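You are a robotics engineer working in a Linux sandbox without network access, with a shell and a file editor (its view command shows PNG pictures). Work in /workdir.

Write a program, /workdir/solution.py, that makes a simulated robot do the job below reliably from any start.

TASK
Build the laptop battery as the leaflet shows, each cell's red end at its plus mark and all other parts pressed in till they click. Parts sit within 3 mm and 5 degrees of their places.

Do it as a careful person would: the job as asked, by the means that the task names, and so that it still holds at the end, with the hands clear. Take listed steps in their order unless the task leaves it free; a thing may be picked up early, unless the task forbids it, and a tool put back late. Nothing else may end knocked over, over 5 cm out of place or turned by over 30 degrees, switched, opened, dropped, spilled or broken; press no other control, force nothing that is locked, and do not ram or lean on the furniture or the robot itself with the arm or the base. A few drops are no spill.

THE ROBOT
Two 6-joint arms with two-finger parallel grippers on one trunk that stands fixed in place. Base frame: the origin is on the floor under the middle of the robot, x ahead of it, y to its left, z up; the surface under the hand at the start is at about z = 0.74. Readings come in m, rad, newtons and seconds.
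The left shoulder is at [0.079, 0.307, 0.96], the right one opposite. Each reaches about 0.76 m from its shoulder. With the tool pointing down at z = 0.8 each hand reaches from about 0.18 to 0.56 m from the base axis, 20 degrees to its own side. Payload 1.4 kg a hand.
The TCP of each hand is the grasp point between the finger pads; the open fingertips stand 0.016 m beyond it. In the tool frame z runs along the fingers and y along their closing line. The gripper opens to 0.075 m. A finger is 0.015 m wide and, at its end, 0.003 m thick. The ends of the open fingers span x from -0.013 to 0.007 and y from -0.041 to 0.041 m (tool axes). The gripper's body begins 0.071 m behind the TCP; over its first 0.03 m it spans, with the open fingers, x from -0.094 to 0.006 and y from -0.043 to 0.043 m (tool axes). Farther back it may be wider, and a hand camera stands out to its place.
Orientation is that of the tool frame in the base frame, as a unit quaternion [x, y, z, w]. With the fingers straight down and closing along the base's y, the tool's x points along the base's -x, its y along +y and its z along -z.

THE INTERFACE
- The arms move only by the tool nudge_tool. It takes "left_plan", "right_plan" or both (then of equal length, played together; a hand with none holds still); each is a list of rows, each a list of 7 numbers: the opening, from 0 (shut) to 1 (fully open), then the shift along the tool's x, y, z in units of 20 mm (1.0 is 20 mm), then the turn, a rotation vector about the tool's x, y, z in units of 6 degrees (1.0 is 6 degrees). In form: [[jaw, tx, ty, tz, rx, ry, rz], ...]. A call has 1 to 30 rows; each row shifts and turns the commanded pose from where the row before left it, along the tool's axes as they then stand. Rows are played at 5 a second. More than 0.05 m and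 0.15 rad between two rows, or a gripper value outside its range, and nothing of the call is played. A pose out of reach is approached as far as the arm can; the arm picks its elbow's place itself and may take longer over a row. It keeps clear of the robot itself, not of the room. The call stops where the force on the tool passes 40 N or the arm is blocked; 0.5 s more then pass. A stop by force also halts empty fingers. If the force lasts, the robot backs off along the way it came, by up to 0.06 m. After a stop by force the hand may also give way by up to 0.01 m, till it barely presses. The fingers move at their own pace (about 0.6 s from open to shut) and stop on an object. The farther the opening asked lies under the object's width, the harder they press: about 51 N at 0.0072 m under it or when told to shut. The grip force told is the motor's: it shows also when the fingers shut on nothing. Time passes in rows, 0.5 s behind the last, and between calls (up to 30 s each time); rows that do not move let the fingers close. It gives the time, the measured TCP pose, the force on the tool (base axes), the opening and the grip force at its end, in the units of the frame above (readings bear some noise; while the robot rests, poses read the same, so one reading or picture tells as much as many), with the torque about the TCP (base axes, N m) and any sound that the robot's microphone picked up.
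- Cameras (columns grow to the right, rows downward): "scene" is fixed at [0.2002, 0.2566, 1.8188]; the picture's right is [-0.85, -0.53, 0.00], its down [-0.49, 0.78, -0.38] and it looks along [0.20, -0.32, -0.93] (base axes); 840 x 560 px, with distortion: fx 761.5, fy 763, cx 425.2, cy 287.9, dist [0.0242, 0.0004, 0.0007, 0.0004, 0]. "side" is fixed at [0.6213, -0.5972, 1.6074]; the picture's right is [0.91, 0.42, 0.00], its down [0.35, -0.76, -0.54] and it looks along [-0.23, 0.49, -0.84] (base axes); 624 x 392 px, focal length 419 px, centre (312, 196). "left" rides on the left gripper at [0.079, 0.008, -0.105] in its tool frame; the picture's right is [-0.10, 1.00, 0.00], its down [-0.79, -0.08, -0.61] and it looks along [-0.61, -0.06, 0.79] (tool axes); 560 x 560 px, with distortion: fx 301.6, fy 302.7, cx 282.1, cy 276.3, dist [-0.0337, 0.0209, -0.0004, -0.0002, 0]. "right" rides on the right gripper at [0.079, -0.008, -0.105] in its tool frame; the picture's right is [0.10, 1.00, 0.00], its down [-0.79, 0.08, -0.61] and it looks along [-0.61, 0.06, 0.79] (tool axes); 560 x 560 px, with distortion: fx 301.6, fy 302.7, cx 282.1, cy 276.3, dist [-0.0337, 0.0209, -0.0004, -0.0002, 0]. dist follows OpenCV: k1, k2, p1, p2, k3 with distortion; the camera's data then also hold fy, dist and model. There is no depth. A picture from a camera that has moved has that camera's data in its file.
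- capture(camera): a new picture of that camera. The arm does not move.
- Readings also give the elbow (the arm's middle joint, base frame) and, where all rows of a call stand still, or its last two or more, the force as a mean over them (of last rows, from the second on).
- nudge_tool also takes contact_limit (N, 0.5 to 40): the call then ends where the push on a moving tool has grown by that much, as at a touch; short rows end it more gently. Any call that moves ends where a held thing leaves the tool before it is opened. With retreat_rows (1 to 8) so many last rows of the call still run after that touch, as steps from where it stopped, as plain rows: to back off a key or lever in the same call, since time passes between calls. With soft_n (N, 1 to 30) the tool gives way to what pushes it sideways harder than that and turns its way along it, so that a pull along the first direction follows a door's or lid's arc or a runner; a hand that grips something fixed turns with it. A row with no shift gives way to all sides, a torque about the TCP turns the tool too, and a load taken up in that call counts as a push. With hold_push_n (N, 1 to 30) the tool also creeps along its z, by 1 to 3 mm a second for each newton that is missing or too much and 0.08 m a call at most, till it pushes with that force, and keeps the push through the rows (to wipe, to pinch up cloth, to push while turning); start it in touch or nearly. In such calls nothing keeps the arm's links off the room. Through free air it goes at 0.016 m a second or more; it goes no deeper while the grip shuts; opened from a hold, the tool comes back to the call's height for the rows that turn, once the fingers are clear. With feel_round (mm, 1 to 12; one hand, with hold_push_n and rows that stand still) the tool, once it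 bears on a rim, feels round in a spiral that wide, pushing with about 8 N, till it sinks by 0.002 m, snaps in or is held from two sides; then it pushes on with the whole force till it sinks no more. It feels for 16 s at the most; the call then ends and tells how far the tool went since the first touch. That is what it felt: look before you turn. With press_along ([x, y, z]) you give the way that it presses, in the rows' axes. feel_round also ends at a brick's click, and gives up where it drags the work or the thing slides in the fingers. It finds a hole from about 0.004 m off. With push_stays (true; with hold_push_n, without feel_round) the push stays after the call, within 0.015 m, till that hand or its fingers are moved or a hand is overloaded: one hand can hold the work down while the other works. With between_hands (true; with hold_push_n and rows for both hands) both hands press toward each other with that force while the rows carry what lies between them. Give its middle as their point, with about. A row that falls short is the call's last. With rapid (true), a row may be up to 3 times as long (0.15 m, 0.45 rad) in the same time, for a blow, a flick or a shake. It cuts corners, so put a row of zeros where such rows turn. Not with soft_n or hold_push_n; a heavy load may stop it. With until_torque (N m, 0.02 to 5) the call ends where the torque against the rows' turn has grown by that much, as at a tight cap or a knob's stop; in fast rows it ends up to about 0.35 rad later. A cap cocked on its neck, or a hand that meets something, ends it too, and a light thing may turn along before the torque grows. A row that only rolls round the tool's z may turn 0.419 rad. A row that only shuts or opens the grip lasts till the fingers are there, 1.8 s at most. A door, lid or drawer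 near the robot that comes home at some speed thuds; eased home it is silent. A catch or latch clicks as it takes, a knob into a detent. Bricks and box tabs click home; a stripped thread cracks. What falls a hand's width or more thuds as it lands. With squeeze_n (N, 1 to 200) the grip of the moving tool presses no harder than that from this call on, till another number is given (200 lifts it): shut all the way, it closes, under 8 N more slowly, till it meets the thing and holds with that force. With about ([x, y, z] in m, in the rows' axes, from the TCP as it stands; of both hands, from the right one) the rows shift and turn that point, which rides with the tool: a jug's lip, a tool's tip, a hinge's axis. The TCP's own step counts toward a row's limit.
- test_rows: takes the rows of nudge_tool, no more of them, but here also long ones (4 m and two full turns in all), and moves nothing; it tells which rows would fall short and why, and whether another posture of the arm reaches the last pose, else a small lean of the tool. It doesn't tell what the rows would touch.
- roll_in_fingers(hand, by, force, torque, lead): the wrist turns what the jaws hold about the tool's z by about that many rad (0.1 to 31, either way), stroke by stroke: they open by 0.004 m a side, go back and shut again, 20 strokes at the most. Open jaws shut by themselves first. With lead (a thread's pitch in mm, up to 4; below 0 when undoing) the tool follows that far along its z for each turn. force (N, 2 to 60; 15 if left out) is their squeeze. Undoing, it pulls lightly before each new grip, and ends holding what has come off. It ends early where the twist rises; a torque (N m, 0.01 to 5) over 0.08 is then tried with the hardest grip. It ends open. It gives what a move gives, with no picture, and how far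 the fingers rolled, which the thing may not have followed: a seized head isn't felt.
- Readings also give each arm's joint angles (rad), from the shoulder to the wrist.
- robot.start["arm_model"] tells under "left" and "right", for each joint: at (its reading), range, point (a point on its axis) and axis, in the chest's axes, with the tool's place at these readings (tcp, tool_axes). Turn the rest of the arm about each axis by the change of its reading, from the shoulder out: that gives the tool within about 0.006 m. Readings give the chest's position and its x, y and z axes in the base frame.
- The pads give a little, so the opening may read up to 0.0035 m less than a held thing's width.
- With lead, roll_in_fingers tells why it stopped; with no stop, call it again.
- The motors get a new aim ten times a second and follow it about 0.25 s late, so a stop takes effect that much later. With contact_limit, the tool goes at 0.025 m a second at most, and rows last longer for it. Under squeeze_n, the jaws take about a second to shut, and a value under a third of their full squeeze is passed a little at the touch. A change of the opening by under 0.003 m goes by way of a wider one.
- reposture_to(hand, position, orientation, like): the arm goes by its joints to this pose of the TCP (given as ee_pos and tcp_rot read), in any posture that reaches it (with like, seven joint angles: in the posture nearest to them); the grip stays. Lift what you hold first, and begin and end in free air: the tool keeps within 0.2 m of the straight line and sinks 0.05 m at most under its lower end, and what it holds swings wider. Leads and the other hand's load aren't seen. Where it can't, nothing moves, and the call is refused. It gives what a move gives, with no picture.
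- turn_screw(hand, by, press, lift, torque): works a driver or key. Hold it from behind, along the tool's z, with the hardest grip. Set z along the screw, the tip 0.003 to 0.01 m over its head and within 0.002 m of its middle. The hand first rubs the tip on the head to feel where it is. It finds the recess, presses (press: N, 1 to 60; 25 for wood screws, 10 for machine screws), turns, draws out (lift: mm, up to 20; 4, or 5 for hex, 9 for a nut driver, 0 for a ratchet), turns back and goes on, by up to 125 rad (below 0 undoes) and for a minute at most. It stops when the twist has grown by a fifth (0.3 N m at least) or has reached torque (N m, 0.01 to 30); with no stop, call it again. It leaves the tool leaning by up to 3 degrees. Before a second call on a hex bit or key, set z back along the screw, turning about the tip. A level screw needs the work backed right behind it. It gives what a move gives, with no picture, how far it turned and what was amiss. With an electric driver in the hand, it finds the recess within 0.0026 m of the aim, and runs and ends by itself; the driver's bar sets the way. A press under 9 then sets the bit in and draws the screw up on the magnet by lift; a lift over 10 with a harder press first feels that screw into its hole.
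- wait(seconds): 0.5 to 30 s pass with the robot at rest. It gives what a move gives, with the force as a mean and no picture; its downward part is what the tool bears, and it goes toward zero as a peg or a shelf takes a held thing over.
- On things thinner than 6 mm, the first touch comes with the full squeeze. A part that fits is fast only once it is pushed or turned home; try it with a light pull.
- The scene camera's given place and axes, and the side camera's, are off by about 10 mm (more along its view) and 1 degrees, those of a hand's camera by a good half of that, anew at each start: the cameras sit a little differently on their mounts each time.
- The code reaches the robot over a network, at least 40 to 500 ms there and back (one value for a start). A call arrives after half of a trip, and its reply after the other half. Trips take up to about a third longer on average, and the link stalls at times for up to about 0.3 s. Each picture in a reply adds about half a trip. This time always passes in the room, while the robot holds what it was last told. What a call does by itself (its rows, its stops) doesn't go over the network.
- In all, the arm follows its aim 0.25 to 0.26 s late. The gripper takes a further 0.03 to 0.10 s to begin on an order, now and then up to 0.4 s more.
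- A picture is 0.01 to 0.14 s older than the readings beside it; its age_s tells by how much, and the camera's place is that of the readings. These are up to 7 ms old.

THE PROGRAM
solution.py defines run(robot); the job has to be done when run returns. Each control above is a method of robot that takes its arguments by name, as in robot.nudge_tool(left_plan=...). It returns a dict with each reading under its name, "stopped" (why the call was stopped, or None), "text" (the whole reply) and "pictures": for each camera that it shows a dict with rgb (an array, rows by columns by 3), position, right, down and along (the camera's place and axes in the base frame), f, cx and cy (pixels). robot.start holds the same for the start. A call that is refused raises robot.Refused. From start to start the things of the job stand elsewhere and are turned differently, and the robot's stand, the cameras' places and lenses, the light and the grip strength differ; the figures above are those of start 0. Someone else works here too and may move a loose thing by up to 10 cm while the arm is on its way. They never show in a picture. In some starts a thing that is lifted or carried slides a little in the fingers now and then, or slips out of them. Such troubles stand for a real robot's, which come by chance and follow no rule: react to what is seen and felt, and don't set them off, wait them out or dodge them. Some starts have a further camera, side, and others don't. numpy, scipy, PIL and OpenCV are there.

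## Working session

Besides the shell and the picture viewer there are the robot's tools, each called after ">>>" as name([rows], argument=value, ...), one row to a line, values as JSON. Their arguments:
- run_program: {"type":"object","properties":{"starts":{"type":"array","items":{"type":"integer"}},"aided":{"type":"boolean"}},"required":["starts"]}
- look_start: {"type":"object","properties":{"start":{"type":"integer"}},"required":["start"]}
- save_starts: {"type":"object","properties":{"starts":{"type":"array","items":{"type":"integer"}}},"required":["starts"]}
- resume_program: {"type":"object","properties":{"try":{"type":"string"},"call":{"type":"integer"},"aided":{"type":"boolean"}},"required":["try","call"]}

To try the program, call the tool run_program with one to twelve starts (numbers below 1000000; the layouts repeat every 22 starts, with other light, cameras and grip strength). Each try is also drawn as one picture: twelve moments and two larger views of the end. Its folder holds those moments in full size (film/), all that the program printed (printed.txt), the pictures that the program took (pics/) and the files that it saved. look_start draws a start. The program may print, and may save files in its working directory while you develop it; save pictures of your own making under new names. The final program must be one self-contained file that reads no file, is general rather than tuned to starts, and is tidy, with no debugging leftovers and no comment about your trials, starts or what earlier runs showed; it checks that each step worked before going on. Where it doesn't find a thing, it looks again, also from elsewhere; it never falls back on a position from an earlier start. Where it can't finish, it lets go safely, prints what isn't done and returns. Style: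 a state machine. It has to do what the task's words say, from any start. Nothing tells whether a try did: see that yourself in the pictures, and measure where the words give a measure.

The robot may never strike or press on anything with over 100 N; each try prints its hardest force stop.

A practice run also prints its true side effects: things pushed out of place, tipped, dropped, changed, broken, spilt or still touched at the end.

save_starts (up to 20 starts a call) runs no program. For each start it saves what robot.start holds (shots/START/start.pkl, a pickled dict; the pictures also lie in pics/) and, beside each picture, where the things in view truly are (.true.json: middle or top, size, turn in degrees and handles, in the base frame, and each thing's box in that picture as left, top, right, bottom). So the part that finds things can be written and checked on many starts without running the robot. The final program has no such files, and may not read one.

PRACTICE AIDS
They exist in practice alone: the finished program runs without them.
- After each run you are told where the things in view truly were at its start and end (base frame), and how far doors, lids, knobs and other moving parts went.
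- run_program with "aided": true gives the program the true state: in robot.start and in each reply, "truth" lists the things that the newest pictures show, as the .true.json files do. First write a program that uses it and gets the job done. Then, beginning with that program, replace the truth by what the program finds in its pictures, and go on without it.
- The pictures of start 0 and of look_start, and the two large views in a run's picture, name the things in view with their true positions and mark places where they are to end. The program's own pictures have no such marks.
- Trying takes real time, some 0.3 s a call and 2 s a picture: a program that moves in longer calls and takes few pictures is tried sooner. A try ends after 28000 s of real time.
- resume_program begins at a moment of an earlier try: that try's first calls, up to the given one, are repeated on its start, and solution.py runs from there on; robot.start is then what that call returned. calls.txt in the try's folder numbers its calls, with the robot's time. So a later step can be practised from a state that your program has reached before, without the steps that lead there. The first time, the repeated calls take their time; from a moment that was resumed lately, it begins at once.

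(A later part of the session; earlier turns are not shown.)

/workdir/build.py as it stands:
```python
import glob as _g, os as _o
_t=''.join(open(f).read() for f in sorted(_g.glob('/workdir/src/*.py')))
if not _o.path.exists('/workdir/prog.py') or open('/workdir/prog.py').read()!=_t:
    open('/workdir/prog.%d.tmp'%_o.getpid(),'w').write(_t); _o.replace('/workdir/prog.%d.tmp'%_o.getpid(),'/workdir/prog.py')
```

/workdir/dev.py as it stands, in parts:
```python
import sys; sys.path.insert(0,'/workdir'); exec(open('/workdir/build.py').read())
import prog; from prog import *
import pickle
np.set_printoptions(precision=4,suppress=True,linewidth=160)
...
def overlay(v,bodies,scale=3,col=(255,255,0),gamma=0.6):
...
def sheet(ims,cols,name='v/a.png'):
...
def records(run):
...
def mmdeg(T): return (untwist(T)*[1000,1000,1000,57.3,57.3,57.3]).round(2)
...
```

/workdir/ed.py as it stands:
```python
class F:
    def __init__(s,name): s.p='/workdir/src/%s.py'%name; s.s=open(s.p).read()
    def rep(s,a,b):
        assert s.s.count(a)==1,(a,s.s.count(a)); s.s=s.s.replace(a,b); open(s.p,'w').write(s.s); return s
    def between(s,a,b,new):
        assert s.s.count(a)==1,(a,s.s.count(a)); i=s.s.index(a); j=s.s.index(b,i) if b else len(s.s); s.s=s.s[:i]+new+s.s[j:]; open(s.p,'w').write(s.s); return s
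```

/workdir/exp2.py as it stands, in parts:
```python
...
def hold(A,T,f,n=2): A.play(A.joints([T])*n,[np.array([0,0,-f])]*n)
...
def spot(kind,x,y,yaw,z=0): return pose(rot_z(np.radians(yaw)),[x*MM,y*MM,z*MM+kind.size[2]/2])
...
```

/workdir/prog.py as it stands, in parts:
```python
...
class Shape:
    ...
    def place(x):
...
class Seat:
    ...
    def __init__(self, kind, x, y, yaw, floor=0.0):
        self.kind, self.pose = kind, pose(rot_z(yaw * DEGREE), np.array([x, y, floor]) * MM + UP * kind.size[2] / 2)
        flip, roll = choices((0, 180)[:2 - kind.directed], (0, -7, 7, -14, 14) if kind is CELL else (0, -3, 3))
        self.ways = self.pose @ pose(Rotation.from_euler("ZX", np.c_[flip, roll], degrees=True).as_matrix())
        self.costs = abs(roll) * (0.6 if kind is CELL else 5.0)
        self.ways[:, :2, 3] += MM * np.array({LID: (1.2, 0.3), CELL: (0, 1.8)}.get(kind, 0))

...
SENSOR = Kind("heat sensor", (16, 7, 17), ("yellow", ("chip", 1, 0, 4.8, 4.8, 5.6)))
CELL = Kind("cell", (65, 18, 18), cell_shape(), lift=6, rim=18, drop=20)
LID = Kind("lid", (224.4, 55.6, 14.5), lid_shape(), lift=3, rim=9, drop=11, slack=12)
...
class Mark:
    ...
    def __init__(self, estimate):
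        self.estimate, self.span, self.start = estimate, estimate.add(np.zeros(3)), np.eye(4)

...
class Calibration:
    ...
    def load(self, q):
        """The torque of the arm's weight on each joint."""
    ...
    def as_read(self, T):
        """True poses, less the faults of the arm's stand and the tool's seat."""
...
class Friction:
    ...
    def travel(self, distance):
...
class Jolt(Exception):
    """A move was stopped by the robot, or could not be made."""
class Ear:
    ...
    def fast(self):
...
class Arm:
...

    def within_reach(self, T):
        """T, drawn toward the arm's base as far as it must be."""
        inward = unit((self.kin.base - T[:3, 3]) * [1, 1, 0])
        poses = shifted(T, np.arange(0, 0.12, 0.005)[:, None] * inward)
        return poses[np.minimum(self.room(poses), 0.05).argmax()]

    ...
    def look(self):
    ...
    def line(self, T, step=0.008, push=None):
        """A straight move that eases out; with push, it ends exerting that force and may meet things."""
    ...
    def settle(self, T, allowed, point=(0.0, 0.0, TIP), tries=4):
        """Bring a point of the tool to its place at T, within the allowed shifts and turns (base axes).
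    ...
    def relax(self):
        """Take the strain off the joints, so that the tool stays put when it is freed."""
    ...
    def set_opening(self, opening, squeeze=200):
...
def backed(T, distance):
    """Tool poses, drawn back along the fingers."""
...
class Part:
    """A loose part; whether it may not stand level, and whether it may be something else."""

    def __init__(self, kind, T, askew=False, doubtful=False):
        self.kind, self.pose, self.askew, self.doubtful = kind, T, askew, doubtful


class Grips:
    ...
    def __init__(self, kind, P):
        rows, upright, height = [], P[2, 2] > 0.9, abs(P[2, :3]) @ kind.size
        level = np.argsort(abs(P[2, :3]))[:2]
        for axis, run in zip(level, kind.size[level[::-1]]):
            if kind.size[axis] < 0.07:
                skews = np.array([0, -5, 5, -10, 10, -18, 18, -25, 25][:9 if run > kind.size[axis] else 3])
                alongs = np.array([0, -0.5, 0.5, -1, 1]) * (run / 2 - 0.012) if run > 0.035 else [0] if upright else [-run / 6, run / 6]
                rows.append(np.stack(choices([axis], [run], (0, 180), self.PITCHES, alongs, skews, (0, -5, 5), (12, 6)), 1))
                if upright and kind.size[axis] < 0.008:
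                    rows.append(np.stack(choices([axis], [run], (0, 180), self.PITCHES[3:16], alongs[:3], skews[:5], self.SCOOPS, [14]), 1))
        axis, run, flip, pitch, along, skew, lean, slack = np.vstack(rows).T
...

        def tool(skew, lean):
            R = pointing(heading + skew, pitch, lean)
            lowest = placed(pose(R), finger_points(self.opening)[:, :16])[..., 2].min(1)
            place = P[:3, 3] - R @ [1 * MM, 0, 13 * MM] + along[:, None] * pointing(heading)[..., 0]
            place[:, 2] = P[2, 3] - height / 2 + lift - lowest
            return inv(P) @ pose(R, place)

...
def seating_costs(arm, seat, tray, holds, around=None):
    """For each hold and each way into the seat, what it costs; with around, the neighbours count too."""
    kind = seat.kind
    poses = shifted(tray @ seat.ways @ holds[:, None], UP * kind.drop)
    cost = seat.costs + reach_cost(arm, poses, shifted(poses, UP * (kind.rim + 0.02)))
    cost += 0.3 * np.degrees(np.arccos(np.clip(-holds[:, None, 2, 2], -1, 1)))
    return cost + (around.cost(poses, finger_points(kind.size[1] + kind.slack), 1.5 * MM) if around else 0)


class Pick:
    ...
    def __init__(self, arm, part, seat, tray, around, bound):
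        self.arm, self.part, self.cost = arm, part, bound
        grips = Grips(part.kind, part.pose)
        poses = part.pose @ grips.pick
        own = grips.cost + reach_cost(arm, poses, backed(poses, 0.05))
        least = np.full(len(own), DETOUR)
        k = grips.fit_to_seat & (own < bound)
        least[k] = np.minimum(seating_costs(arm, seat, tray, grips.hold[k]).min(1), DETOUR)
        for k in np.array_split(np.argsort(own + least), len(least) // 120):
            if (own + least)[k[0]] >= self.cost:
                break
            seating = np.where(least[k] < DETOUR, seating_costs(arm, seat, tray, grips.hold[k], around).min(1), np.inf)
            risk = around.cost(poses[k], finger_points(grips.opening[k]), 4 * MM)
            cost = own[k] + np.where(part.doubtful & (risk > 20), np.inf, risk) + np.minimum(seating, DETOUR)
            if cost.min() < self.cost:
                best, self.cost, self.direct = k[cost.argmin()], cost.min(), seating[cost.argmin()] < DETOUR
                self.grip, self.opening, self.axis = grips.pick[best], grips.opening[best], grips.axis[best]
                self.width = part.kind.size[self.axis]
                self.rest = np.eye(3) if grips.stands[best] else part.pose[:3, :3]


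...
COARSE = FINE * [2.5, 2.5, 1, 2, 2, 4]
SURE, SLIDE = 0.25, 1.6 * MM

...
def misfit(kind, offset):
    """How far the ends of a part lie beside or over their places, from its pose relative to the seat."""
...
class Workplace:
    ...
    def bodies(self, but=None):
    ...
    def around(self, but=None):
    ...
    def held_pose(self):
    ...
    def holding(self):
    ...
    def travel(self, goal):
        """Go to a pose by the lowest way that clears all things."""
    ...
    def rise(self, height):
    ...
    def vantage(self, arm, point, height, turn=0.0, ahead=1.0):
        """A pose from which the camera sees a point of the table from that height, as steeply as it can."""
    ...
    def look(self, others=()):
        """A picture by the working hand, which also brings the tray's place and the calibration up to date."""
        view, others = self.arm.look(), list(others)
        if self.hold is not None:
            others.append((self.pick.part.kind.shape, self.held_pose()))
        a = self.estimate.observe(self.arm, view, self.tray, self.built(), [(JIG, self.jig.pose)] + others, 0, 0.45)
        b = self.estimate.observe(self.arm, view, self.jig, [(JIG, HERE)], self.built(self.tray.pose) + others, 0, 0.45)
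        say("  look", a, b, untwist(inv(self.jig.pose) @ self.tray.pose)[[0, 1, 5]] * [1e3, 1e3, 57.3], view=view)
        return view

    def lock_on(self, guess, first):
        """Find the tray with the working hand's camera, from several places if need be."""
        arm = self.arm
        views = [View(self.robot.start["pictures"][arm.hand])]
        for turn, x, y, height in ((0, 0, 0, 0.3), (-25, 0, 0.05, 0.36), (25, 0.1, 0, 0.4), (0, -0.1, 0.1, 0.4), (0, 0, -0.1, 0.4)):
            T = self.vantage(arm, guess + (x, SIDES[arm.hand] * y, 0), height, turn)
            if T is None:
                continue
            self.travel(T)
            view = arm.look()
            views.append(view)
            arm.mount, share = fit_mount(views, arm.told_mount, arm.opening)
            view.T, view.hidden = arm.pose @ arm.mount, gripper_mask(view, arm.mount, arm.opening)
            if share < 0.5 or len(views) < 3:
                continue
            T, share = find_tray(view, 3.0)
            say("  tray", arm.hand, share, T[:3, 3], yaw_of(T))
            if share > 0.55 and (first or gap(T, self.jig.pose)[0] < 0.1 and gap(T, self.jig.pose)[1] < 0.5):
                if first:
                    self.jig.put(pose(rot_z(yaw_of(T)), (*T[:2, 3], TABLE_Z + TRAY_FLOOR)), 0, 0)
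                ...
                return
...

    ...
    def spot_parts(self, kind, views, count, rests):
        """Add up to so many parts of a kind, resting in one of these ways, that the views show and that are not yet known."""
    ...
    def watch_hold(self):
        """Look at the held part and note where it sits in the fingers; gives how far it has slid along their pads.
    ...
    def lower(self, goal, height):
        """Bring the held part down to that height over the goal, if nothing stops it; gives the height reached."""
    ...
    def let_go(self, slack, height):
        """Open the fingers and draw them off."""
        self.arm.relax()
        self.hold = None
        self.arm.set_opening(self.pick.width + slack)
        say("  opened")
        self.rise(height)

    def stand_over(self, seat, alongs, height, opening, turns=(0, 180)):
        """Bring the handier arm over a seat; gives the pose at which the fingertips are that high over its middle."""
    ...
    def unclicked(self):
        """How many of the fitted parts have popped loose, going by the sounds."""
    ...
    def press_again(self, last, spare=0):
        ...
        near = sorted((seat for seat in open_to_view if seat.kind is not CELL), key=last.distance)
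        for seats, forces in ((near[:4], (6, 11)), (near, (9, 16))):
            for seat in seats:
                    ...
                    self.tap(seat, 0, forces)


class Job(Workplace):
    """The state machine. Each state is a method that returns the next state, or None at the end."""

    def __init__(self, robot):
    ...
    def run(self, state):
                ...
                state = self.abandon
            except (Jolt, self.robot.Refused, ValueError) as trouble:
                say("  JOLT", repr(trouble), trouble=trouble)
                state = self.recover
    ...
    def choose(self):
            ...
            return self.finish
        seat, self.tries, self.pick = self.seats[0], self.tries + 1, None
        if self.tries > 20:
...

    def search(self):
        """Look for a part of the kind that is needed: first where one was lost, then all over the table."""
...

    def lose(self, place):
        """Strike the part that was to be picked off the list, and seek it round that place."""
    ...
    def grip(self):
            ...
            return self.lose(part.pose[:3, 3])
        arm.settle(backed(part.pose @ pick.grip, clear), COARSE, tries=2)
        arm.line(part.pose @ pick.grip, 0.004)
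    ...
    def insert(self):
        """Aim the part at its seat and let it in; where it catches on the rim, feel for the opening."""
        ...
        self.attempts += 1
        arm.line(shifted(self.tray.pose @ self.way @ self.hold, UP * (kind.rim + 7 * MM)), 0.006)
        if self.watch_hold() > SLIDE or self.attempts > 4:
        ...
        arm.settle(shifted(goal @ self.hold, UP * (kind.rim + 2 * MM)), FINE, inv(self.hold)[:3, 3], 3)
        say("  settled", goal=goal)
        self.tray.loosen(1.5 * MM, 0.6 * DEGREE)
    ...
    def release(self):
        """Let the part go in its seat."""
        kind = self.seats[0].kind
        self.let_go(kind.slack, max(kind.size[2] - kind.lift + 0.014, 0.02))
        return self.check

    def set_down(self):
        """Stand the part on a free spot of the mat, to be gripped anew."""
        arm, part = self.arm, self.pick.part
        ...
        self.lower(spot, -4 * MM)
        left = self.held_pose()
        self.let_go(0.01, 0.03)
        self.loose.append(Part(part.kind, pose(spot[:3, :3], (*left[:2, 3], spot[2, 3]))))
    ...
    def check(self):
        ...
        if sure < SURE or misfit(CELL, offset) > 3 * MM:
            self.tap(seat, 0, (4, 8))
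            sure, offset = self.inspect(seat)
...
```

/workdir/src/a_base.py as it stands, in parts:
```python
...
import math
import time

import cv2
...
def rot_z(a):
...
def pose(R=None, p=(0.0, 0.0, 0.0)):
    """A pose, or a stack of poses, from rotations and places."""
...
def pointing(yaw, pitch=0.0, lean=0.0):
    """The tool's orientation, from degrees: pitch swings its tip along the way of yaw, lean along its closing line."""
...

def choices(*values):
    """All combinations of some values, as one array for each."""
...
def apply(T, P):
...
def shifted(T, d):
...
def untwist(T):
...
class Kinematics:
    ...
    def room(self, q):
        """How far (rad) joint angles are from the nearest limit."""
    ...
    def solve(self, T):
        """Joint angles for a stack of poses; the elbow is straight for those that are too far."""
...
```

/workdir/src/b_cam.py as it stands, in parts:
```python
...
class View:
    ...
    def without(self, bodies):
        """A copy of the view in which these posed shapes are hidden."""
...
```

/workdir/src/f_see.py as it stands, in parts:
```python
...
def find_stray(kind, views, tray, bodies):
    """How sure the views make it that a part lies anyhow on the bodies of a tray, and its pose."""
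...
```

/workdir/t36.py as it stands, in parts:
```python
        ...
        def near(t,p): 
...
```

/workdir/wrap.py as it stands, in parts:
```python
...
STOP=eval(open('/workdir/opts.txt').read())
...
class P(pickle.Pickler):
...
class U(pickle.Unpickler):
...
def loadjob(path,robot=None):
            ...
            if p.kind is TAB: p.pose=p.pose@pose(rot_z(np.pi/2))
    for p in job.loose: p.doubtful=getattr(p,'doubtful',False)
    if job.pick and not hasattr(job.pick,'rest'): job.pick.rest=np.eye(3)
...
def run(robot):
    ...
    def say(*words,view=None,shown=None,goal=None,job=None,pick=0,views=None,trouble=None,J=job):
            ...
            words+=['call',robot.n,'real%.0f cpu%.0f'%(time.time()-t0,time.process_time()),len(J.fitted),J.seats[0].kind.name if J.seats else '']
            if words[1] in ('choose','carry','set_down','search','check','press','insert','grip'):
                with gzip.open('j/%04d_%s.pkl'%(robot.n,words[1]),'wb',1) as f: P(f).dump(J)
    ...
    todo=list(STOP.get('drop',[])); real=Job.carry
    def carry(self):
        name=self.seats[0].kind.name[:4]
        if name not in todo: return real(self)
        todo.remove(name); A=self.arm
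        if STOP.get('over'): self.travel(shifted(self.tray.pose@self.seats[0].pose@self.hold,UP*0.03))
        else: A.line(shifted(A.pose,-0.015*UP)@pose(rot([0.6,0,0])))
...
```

```bash
cd /workdir && export OMP_NUM_THREADS=1; cat > e2.py <<'EOF'
from ed import F
F('a_base').rep('import time\n','').rep('''def choices(*values):''','''def levelled(R):
    """An orientation, turned so that its steepest axis is upright."""
    steepest = R[:, abs(R[2]).argmax()]
    return Rotation.align_vectors([UP * np.sign(steepest[2])], [steepest])[0].as_matrix() @ R


def choices(*values):''')
F('e_parts').rep('rim=18, drop=20','rim=18, drop=21.5').rep('LID: (1.2, 0.3)','LID: (1.2, 0.6)')
F('h_arm').rep('''    def within_reach(self, T):''','''    def bend(self, T):
        """How far the elbow is from straight at each of a stack of poses."""
        return self.kin.solve(self.calibration.as_read(T))[..., 2] - self.kin.straight

    def within_reach(self, T):''')
F('k_plan').rep('''whether it may not stand level, and whether it may be something else."""''','''whether it may not stand level, whether it may be something else, and how often it would not lift."""''').rep(
'''        self.kind, self.pose, self.askew, self.doubtful = kind, T, askew, doubtful''','''        self.kind, self.pose, self.askew, self.doubtful, self.snags = kind, T, askew, doubtful, 0''').rep(
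'''P[2, 2] > 0.9, abs(P[2, :3]) @ kind.size
''','''P[2, 2] > 0.8, kind.size[abs(P[2, :3]).argmax()]
''').rep('''            place = P[:3, 3] - R @ [1 * MM, 0, 13 * MM] + along[:, None] * pointing(heading)[..., 0]
            place[:, 2] = P[2, 3] - height / 2 + lift - lowest
''','''            place = middle - R @ [1 * MM, 0, 13 * MM]
            place[:, 2] = middle[:, 2] - height / 2 + lift - lowest
''').rep('''
        def tool(skew, lean):''','''        middle = P[:3, 3] + along[:, None] * P[:3, level.sum() - axis].T

        def tool(skew, lean):''').rep('else part.pose[:3, :3]','else levelled(part.pose[:3, :3])').rep(
'''    cost += 0.3 * np.degrees(''','''    cost += 22 * np.maximum(0.9 - arm.bend(poses), 0) + 0.3 * np.degrees(''')
m=F('m_job')
m.rep('SURE, SLIDE = 0.25, 1.6 * MM','SURE, SLIDE = 0.25, 2 * MM')
m.rep('        a = self.estimate','        self.estimate').rep('        b = self.estimate','        self.estimate').rep('say("  look", a, b, ','say("  look", ')
m.rep('''    def lock_on(self''','''    def look_at(self, point, height, turn):
        """A picture of a point of the table by the handier arm, or None if it cannot take one."""
        arm = min(self.arms, key=lambda arm: np.linalg.norm((point - arm.kin.base)[:2]) + 0.1 * (arm is not self.arm))
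        T = self.vantage(arm, np.r_[point[:2], TABLE_Z], height, turn)
        if T is None:
            return None
        self.use(arm)
        arm.jaw = 1.0
        self.travel(T)
        return self.look()

    def lock_on(self''')
m.rep('''        self.arm.relax()
        self.hold = None
''','''        self.hold = None
''')
m.between('''        for seats, forces in ((near[:4]''','''

class Job''','''        for seat, force in [(seat, force) for force in (7, 9, 9) for seat in near]:
            for _ in range(3):
                pops = self.ear.pops
                if self.unclicked() + spare > 0:
                    say("  again", seat.kind.name, seat.pose[1, 3] * 1e3)
                    self.tap(seat, 0, [force])
                if self.ear.pops == pops:
                    break
''')
m.between('''    def search(self):''','''    def lose(self''','''    def sweep(self, points):
        """Look at points of the table in turn, till a new part of the kind that is needed shows; true if one does."""
        kind, views = self.seats[0].kind, []
        for number, point in enumerate(points):
            view = self.look_at(point, 0.27, 40 * (-1) ** (number + self.tries))
            if view:
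                views = views[-3:] + [view.without([(part.kind.shape, part.pose) for part in self.loose])]
                if number and self.spot_parts(kind, views, 1, kind.rests):
                    return True
        return False

    def search(self):
        """Look for a part of the kind that is needed, round the place where one was lost."""
        if self.lost_at is not None and self.sweep([self.lost_at] * 2):
            return self.choose
        return self.search_tray

    def search_tray(self):
        """Look whether such a part has fallen on the tray, or into one of its seats."""
        kind = self.seats[0].kind
        views = [self.look_at(apply(self.tray.pose, (0, y * SIDES[self.arm.hand], 0)), 0.19, 0) for y in (0.09, 0.03, -0.03, -0.09)[::1]]
        sure, T = find_stray(kind, [view for view in views if view], self.tray.pose, self.bodies())
        say("  stray", sure, *([] if T is None else [untwist(inv(self.tray.pose) @ T) * ([1e3] * 3 + [57.3] * 3)]), shown=[] if T is None else [(kind.shape, T)])
        if sure < SURE * self.demand:
            return self.search_table
        for seat, way in [(seat, way) for seat in self.seats if seat.kind is kind for way in seat.ways]:
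            if misfit(kind, inv(self.tray.pose @ way) @ T) < 4 * MM and (way[:3, 2] @ inv(self.tray.pose)[:3, :3] @ T[:3, 2]) > 0.9:
                self.seats.insert(0, self.seats.pop(self.seats.index(seat)))
                self.way = way
                return self.check
        self.loose.append(Part(kind, T, askew=True))
        return self.choose

    def search_table(self):
        """Look all over the table; if that is in vain, be content with less likeness the next time."""
        middle = self.jig.pose[:3, 3]
        near, self.lost_at = middle if self.lost_at is None else self.lost_at, None
        points = [middle + (x, side * y, 0) for x, y in SWEEP for side in (1, -1) if y < 0.4]
        if not self.sweep(sorted(points, key=lambda point: np.linalg.norm(point - near))):
            self.mistaken, self.demand, self.tries = [], 0.75 * self.demand, self.tries + 4
        return self.choose

''')
m.rep('''        views = [self.look_at(apply(self.tray.pose, (0, y * SIDES[self.arm.hand], 0)), 0.19, 0) for y in (0.09, 0.03, -0.03, -0.09)[::1]]
''','''        points = apply(self.tray.pose, np.outer((0.09, 0.03, -0.03, -0.09), (0, SIDES[self.arm.hand], 0)))
        views = [self.look_at(point, 0.19, 0) for point in points]
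''')
m.rep('''        seat, self.tries, self.pick = self.seats[0], self.tries + 1, None''','''        seat, self.tries, self.pick, self.lost_at = self.seats[0], self.tries + 1, None, None''')
m.rep('''        near, self.lost_at = middle if self.lost_at is None else self.lost_at, None''','''        near = middle if self.lost_at is None else self.lost_at''')
m.between('''        arm.settle(backed(part.pose @ pick.grip, clear), COARSE, tries=2)''','''    def carry(self)''','''        goal = shifted(part.pose @ pick.grip, UP * min(part.snags, 2) * 1.5 * MM)
        arm.settle(backed(goal, clear), COARSE, tries=2)
        arm.line(goal, 0.004)
        arm.settle(goal, COARSE, tries=2)
        if gap(arm.pose, goal)[0] > 7 * MM:
            raise Jolt("the fingers do not get round the part")
        arm.set_opening(0, 5)
        arm.set_opening(0)
        say("  gripped", arm.opening, untwist(inv(goal) @ arm.pose) * ([1e3] * 3 + [57.3] * 3))
        return self.lift if self.holding() else self.let_lie

    def lift(self):
        """Try whether what is gripped comes up, and see how it sits in the fingers."""
        arm, pick, part, start = self.arm, self.pick, self.pick.part, self.arm.pose
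        arm.line(arm.within_reach(shifted(start, UP * 0.014)), push=(0, 0, 0))
        say("  lifted", (arm.pose - start)[:3, 3] * 1e3, arm.force)
        if arm.pose[2, 3] < start[2, 3] + 6 * MM:
            arm.line(start, push=(0, 0, 0))
            return self.let_lie
        seen = inv(start) @ part.pose
        across = seen[:3, pick.axis]
        seen = pose(rot(np.cross(across * np.sign(across[1]), (0, 1, 0)))) @ shifted(seen, (0, 0, -0.012))
        self.hold = inv(shifted(seen, (0, -seen[1, 3], 0.011 if part.kind is CELL else 0.012)))
        self.loose.remove(part)
        self.rise(0.016)
        slid = self.watch_hold()
        return self.carry if pick.direct and not part.askew and slid < 1.75 * SLIDE else self.set_down

    def let_lie(self):
        """Open the fingers again, which have shut on nothing or on something that is fast."""
        part = self.pick.part
        snagged, part.snags = self.holding(), part.snags + 1
        self.arm.set_opening(self.pick.opening)
        self.arm.line(backed(self.arm.pose, 0.04))
        self.failures.append(part.pose @ self.pick.grip)
        if snagged and part.snags < 3 - part.doubtful:
            return self.choose
        self.mistaken += [part] if snagged and part.kind.pale else []
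        return self.lose(part.pose[:3, 3])

''')
m.between('''        arm.line(shifted(self.tray.pose @ self.way @ self.hold, UP * (kind.rim + 7 * MM)), 0.006)''','''        say("  settled"''','''        hover = max(kind.rim + 2 * MM, kind.drop)
        arm.line(shifted(self.tray.pose @ self.way @ self.hold, UP * (hover + 5 * MM)), 0.006)
        if self.watch_hold() > SLIDE or self.attempts > 4:
            return self.set_down
        goal = self.tray.pose @ self.way
        arm.line(shifted(goal @ self.hold, UP * (hover + MM)), 0.004)
        arm.settle(shifted(goal @ self.hold, UP * hover), FINE, inv(self.hold)[:3, 3], 3)
''')
m.rep('''        kind = self.seats[0].kind
        self.let_go(kind.slack,''','''        kind = self.seats[0].kind
        self.arm.relax()
        height = (self.held_pose() - self.tray.pose @ self.way)[2, 3]
        if kind.drop < kind.rim and height > kind.drop + 3.5 * MM and self.unclicked() >= 0:
            return self.insert
        self.let_go(kind.slack,''')
m.rep('''        left = self.held_pose()
''','''        arm.relax()
        if self.held_pose()[2, 3] > spot[2, 3] + 3 * MM:
            self.lower(spot, -2 * MM)
        left = self.held_pose()
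''')
m.rep('self.tap(seat, 0, (4, 8))','self.tap(seat, 0, (4, 7))')
EOF
python e2.py; grep -n least_squares src/*.py; sed -i "s/    for p in job.loose: p.doubtful=getattr(p,'doubtful',False)/    for p in job.loose+([job.pick.part] if job.pick else []): p.doubtful=getattr(p,'doubtful',False); p.snags=getattr(p,'snags',0)/" wrap.py; python -c "
exec(open('wrap.py').read())
import scipy; print(scipy.__version__, levelled(rot([0.3,0.2,1])), levelled(rot([1.4,0.1,0])))"
```

```text
src/a_base.py:6:from scipy.optimize import least_squares
1.16.1 [[ 0.5315 -0.8471  0.    ]
 [ 0.8471  0.5315  0.    ]
 [ 0.      0.      1.    ]] [[ 0.9979  0.      0.0653]
 [ 0.0653 -0.     -0.9979]
 [-0.      1.      0.    ]]
```

```bash
cd /workdir && export OMP_NUM_THREADS=1; sed -i '/^from scipy.optimize import least_squares/d' src/a_base.py; cat > t38.py <<'EOF'
"t38.py runs: move of the tool while the fingers shut"
import sys,glob,pickle,re,numpy as np
rows=[]
for pre in sys.argv[1:]:
  for d in sorted(glob.glob('runs/%s*/'%pre)):
    f=open(d+'rec.pkl','rb'); R=[]
    while True:
        try: name,kw,r=pickle.load(f); r.pop('pictures',0); R.append((name,kw,r))
        except Exception: break
    for i,(name,kw,r) in enumerate(R):
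        if kw.get('squeeze_n')==5 and i+1<len(R):
            h=list(kw)[0][:-5]; p=[np.array(R[i+k][2][h+'_ee_pos'])*1e3 for k in (-2,-1,0,1) if h+'_ee_pos' in R[i+k][2]]
            if len(p)==4: rows.append([R[i+1][2][h+'_opening']*1e3,r[h+'_joint angles'][3],len(R[i-1][1].get(h+'_plan',[])),(p[1]-p[0])[2],(p[2]-p[1])[2],(p[3]-p[2])[2],np.linalg.norm((p[3]-p[1])[:2])])
a=np.array(rows); np.set_printoptions(precision=2,suppress=True)
print(len(a),a.mean(0),a.std(0))
for name,k in (('down long',(a[:,2]>3)),('settle down',(a[:,2]<=3)&(a[:,3]<0)),('settle up',(a[:,2]<=3)&(a[:,3]>=0))): print(name,k.sum(),a[k].mean(0),a[k].std(0))
print(a[np.argsort(a[:,4]+a[:,5])[:14]])
EOF
python t38.py 040
```

```text
146 [16.84  1.4   3.78 -6.45 -0.63  0.11  1.13] [16.32  0.53  2.3   8.17  1.82  0.9   0.83]
down long 56 [ 17.37   1.43   6.62 -16.39  -1.46  -0.01   1.15] [16.24  0.49  0.77  2.59  1.44  0.13  0.68]
settle down 48 [13.13  1.42  2.   -1.74 -0.62  0.    1.04] [9.83 0.52 0.   1.39 1.79 0.08 0.69]
settle up 42 [20.38  1.34  2.02  1.4   0.46  0.4   1.21] [20.87  0.58  0.15  1.51  1.72  1.64  1.11]
[[  3.8    0.54   7.   -15.6   -9.     0.8    3.19]
 [  0.     1.29   2.    -0.4   -4.8    0.     1.7 ]
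 [ 64.1    0.56   2.     1.6   -5.7    1.3    1.82]
 [  6.2    0.83   2.    -1.1   -4.5    0.1    1.24]
 [ 16.8    0.63   2.     5.1   -4.2    0.1    2.58]
 [  5.9    1.43   2.    -1.2   -3.9    0.     1.96]
 [  6.1    0.95   6.   -15.3   -3.7    0.     1.53]
 [ 28.8    1.17   2.    -2.9   -3.5    0.     2.25]
 [ 16.8    1.21   7.   -19.2   -3.3    0.     2.42]
 [  3.4    1.48   6.   -14.1   -3.2    0.     1.63]
 [ 16.9    1.28   2.    -1.6   -3.1    0.     0.67]
 [  6.1    1.45   6.   -13.3   -3.1    0.     1.39]
 [  3.4    1.09   2.    -2.7   -2.7   -0.3    1.42]
 [  6.1    1.56   6.   -16.3   -3.     0.     2.28]]
```

```bash
cd /workdir && export OMP_NUM_THREADS=1; cat > e3.py <<'EOF'
from ed import F
m=F('m_job')
m.rep('''        if gap(arm.pose, goal)[0] > 7 * MM:
            raise Jolt("the fingers do not get round the part")
''','''        if gap(arm.pose, goal)[0] > 7 * MM:
            raise Jolt("the fingers do not get round the part")
        arm.relax()
        arm.settle(goal, 2 * COARSE, tries=1)
''')
EOF
python e3.py; cat > t39.py <<'EOF'
"t39.py run call0 pics...: offline table search from recorded pictures (calibration at the job pickle)"
exec(open('wrap.py').read())
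run,n0=sys.argv[1],int(sys.argv[2]); pics=list(map(int,sys.argv[4:])); mode=sys.argv[3]
J=loadjob(sorted(glob.glob('runs/%s/j/%04d*'%(run,n0)))[0]); R={n:r for n,r in enumerate(records(run)) if n in pics}
class Rb:
    def capture(s,camera): return R[s.n][2]
rb=Rb(); views=[]
prog.say=lambda *w,**k: print(*w) if w[0]!='  look' else None
for n in pics:
    rb.n=n; J.arm=[a for a in J.arms if a.hand==R[n][1]['camera']][0]; J.arm.robot=rb; J.arm.opening=0.075; views.append(J.look())
kind=J.seats[0].kind; t=time.time()
if J.pick.part in J.loose and mode=='tray': J.loose.remove(J.pick.part)
if mode=='table':
    vs=[v.without([(p.kind.shape,p.pose) for p in J.loose]) for v in views]; found=J.spot_parts(kind,vs,1,kind.rests); T=found[0].pose if found else None
else:
    sure,T=find_stray(kind,views,J.tray.pose,J.bodies()); print(sure,mmdeg(inv(J.tray.pose)@T))
print(time.time()-t)
sheet([overlay(v,J.bodies()+([(kind.shape,T)] if T is not None else []),2)[200:900,100:1020] for v in views[:2]],2)
EOF
python t39.py 040_start17 470 table 473 475
```

```text
Traceback (most recent call last):
  File "/workdir/t39.py", line 11, in <module>
    kind=J.seats[0].kind; t=time.time()
                            ^^^^
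NameError: name 'time' is not defined. Did you forget to import 'time'?
```

```bash
cd /workdir && export OMP_NUM_THREADS=1; sed -i 's/^import pickle$/import pickle,time/' dev.py; python t39.py 040_start17 470 table 473 475;  cp v/a.png v/b.png; python t39.py 040_start20 552 tray 554 556 558
```

```text
  found cell [0.6534 0.3988 0.2329 1.    ] [0.007  0.3884 0.2092 1.    ]
2.527862071990967
0.4609465063845364 [ 10.42  71.79  11.4   -4.9   -4.79 -91.19]
8.657660245895386
```

View /workdir/v/a.png

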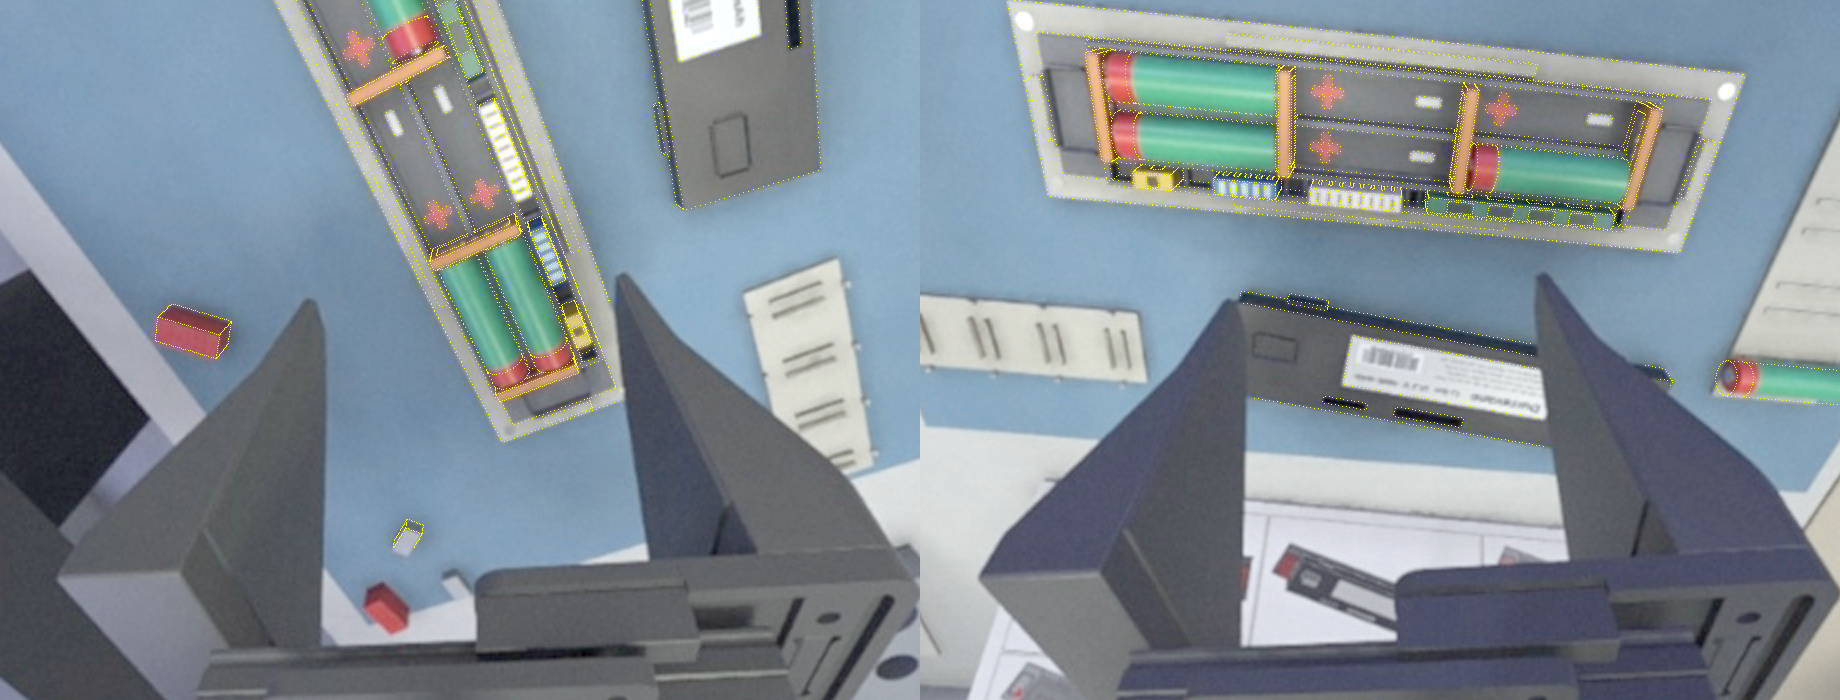

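```bash
cd /workdir && export OMP_NUM_THREADS=1; cat > e4.py <<'EOF'
from ed import F
m=F('m_job')
m.rep('''            if misfit(kind, inv(self.tray.pose @ way) @ T) < 4 * MM and (way[:3, 2] @ inv(self.tray.pose)[:3, :3] @ T[:3, 2]) > 0.9:
''','''            offset = inv(self.tray.pose @ way) @ T
            if misfit(kind, offset) < 7 * MM and offset[2, 2] > 0.9:
''')
s=open('wrap.py').read()
s=s.replace('''        if STOP.get('over'): self''','''        if STOP.get('over')==2:
            rg=np.random.default_rng(robot.n); seat=self.seats[0]; c=seating_costs(A,seat,self.tray.pose,self.hold[None],self.around())[0]; W=self.tray.pose@seat.ways[c.argmin()]
            for _ in range(30):
                G=pose(rot_z(rg.normal()*0.35)@W[:3,:3],apply(self.tray.pose,(rg.uniform(-.018,.028),np.clip(seat.pose[1,3]+rg.normal()*0.04,-.1,.1),0.045)))@self.hold
                if A.room(G)>0.05: break
            self.travel(G)
        elif STOP.get('over'): self''').replace('''        name=self.seats[0].kind.name[:4]
''','''        name=self.seats[0].kind.name[:4]
        if len(self.fitted) in todo: name=len(self.fitted)
''').replace("('choose','carry',","('search_tray','choose','carry',")
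open('wrap.py','w').write(s)
EOF
python e4.py; echo "dict(truth=1,time=900,resume=('040_start20',552),n=12)" > opts.txt; ls runs/040_start20/j | grep 055
```

```text
0552_search.pkl
```

>>> resume_program(try="040_start20", call=552, aided=true)

```text
start 20: the program ran to its end; ended at 1030 s after 72 calls; force stops 0; side effects: none; picture: runs/041_start20/film.png
truly, at the start (base frame, m): green cell middle [0.235, 0.293, 0.749], turned -15.0 degrees; green cell middle [0.342, 0.275, 0.753], turned -90.0 degrees; green cell middle [0.329, 0.332, 0.749], turned 179.0 degrees; green cell middle [0.426, 0.275, 0.753], turned -90.0 degrees; green cell middle [0.468, 0.275, 0.753], turned -90.0 degrees; green cell middle [0.51, 0.275, 0.753], turned -90.0 degrees; orange contact plate middle [0.422, -0.176, 0.749], turned 146.0 degrees; orange contact plate middle [0.599, -0.006, 0.749], turned 168.0 degrees; orange contact plate middle [0.293, -0.046, 0.749], turned -152.0 degrees; orange contact plate middle [0.593, -0.093, 0.749], turned -133.0 degrees; green protection board middle [0.326, 0.03, 0.748], turned 102.0 degrees; white connector block middle [0.475, -0.214, 0.749], turned -162.0 degrees; blue charge gauge middle [0.24, 0.141, 0.748], turned -161.0 degrees; yellow heat sensor middle [0.218, -0.021, 0.748], turned 87.0 degrees; black battery lid middle [0.531, 0.098, 0.749], turned -96.0 degrees; red locking tab middle [0.255, -0.185, 0.748], turned -171.0 degrees
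truly, at the end (base frame, m): green cell middle [0.235, 0.293, 0.749], turned -15.0 degrees; green cell middle [0.415, 0.122, 0.758], turned -90.0 degrees; green cell middle [0.329, 0.332, 0.749], turned 179.0 degrees; green cell middle [0.415, -0.022, 0.758], turned -90.0 degrees; green cell middle [0.394, -0.022, 0.758], turned -90.0 degrees; green cell middle [0.415, 0.05, 0.758], turned -90.0 degrees; orange contact plate middle [0.404, 0.014, 0.758], turned 90.0 degrees; orange contact plate middle [0.404, 0.157, 0.758], turned 90.0 degrees; orange contact plate middle [0.404, -0.058, 0.758], turned -90.0 degrees; orange contact plate middle [0.404, 0.085, 0.758], turned -90.0 degrees; green protection board middle [0.431, 0.113, 0.757], turned 90.0 degrees; white connector block middle [0.431, 0.043, 0.758], turned -90.0 degrees; blue charge gauge middle [0.431, -0.003, 0.758], turned -89.0 degrees; yellow heat sensor middle [0.431, -0.041, 0.758], turned -89.0 degrees; black battery lid middle [0.531, 0.098, 0.749], turned -96.0 degrees; red locking tab middle [0.255, -0.185, 0.748], turned -171.0 degrees
dev stop
fitted 12 calls 624 real 85
```

```bash
cd /workdir && export OMP_NUM_THREADS=1; cut -c1-130 runs/041_start20/log.txt | grep -v "look\|share"
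```

```text
STATE search call 552 real0 cpu1 10 cell
  found cell
  found cell
STATE search_tray call 556 real8 cpu4 10 cell
  stray 0.536 [10.5 73.8 8.8 1.2 1.2 -89.4]
STATE check call 566 real28 cpu15 10 cell
  inspect 0 [0.000 0.000 0.000 0.000 0.000 0.000]
  tap 4 [0.085 -0.053 -0.523]
  tap 7 [-0.154 -0.560 -0.448]
  tapped
  inspect 0.443 [-1.3 -0.9 -0.2 0.0 0.1 -1.0]
STATE tick_off call 577 real42 cpu16 10 cell
STATE choose call 577 real42 cpu16 11 cell
STATE mend call 577 real42 cpu16 11 cell
  again contact plate 106
  tap 7 [0.579 -0.283 0.219] HEARD snap
  tapped
  again contact plate 35.5
  tap 7 [0.875 -0.128 -0.128] HEARD snap
  tapped
STATE choose call 597 real59 cpu17 11 cell
  pick left 3.62e-07 direct [0.510 0.286 0.752] yaw -90 tilt 0 toolyaw -90 open 30.0 w 18.0 along 0
STATE approach call 597 real60 cpu18 11 cell
  locate 0.559 [-0.6 -1.8 -1.8 0.0 0.9 -0.1]
STATE grip call 600 real64 cpu18 11 cell
  locate 0.528 [1.4 -0.2 -2.4 0.0 -0.4 0.1]
  gripped 0.0167 [-0.471 0.534 -1.018 0.046 -0.034 0.107]
STATE lift call 607 real69 cpu19 11 cell
  lifted [-1.1 -0.2 11.9] [0.400 -1.100 -1.100]
  hold 0.517 [0.631 0.076 -0.005 -0.003 0.017 0.528] [113, 114]
STATE carry call 610 real72 cpu19 11 cell
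  hold 0.418 [-0.787 -0.226 -0.001 0.000 0.007 -0.232] [131, 130]
STATE insert call 614 real76 cpu19 11 cell
  hold 0.52 [-0.091 0.022 -0.000 0.001 0.008 -0.207] [132, 131]
  settled [0.2 -0.5 21.3 -0.0 -0.1 -0.1] F [-0.9 1.3 0.3]
STATE release call 620 real82 cpu20 11 cell
  opened
STATE check call 623 real83 cpu20 11 cell
  inspect 0.392 [-1.5 -0.4 -1.1 0.0 1.7 -0.3]
STATE tick_off call 624 real85 cpu20 11 cell
```

```bash
cd /workdir && export OMP_NUM_THREADS=1; cat > e5.py <<'EOF'
from ed import F
m=F('m_job')
m.rep('''                self.way = way
                return self.check''','''                self.way = way
                self.stand_over(seat, [0], 0.01, 0.03)
                return self.check''')
EOF
python e5.py; cat > strip.py <<'EOF'
"strip.py: prog.py without its say() lines -> final.py"
exec(open('/workdir/build.py').read())
import ast
src=open('/workdir/prog.py').read(); L=src.split('\n'); gone=set()
for n in ast.walk(ast.parse(src)):
    if isinstance(n,ast.Expr) and isinstance(n.value,ast.Call) and getattr(n.value.func,'id','')=='say': gone|=set(range(n.lineno-1,n.end_lineno))
    if isinstance(n,ast.FunctionDef) and n.name=='say': gone|=set(range(n.lineno-1,n.end_lineno+2))
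out='\n'.join(l for i,l in enumerate(L) if i not in gone)
out=out.replace('except (Jolt, self.robot.Refused, ValueError) as trouble:\n                state','except (Jolt, self.robot.Refused, ValueError):\n                state')
ast.parse(out); assert 'say(' not in out
open('/workdir/final.py','w').write(out); print(len(out.split('\n')),'lines; longest',max(map(len,out.split('\n'))))
EOF
python strip.py; python -m pyflakes final.py 2>&1 | head; echo "dict(truth=1,views=1,time=4200,drop=[9,12],over=2)" > opts.txt; cp src/m_job.py /tmp/m_job_42.py
```

```text
2263 lines; longest 151
python3.13: No module named pyflakes
```

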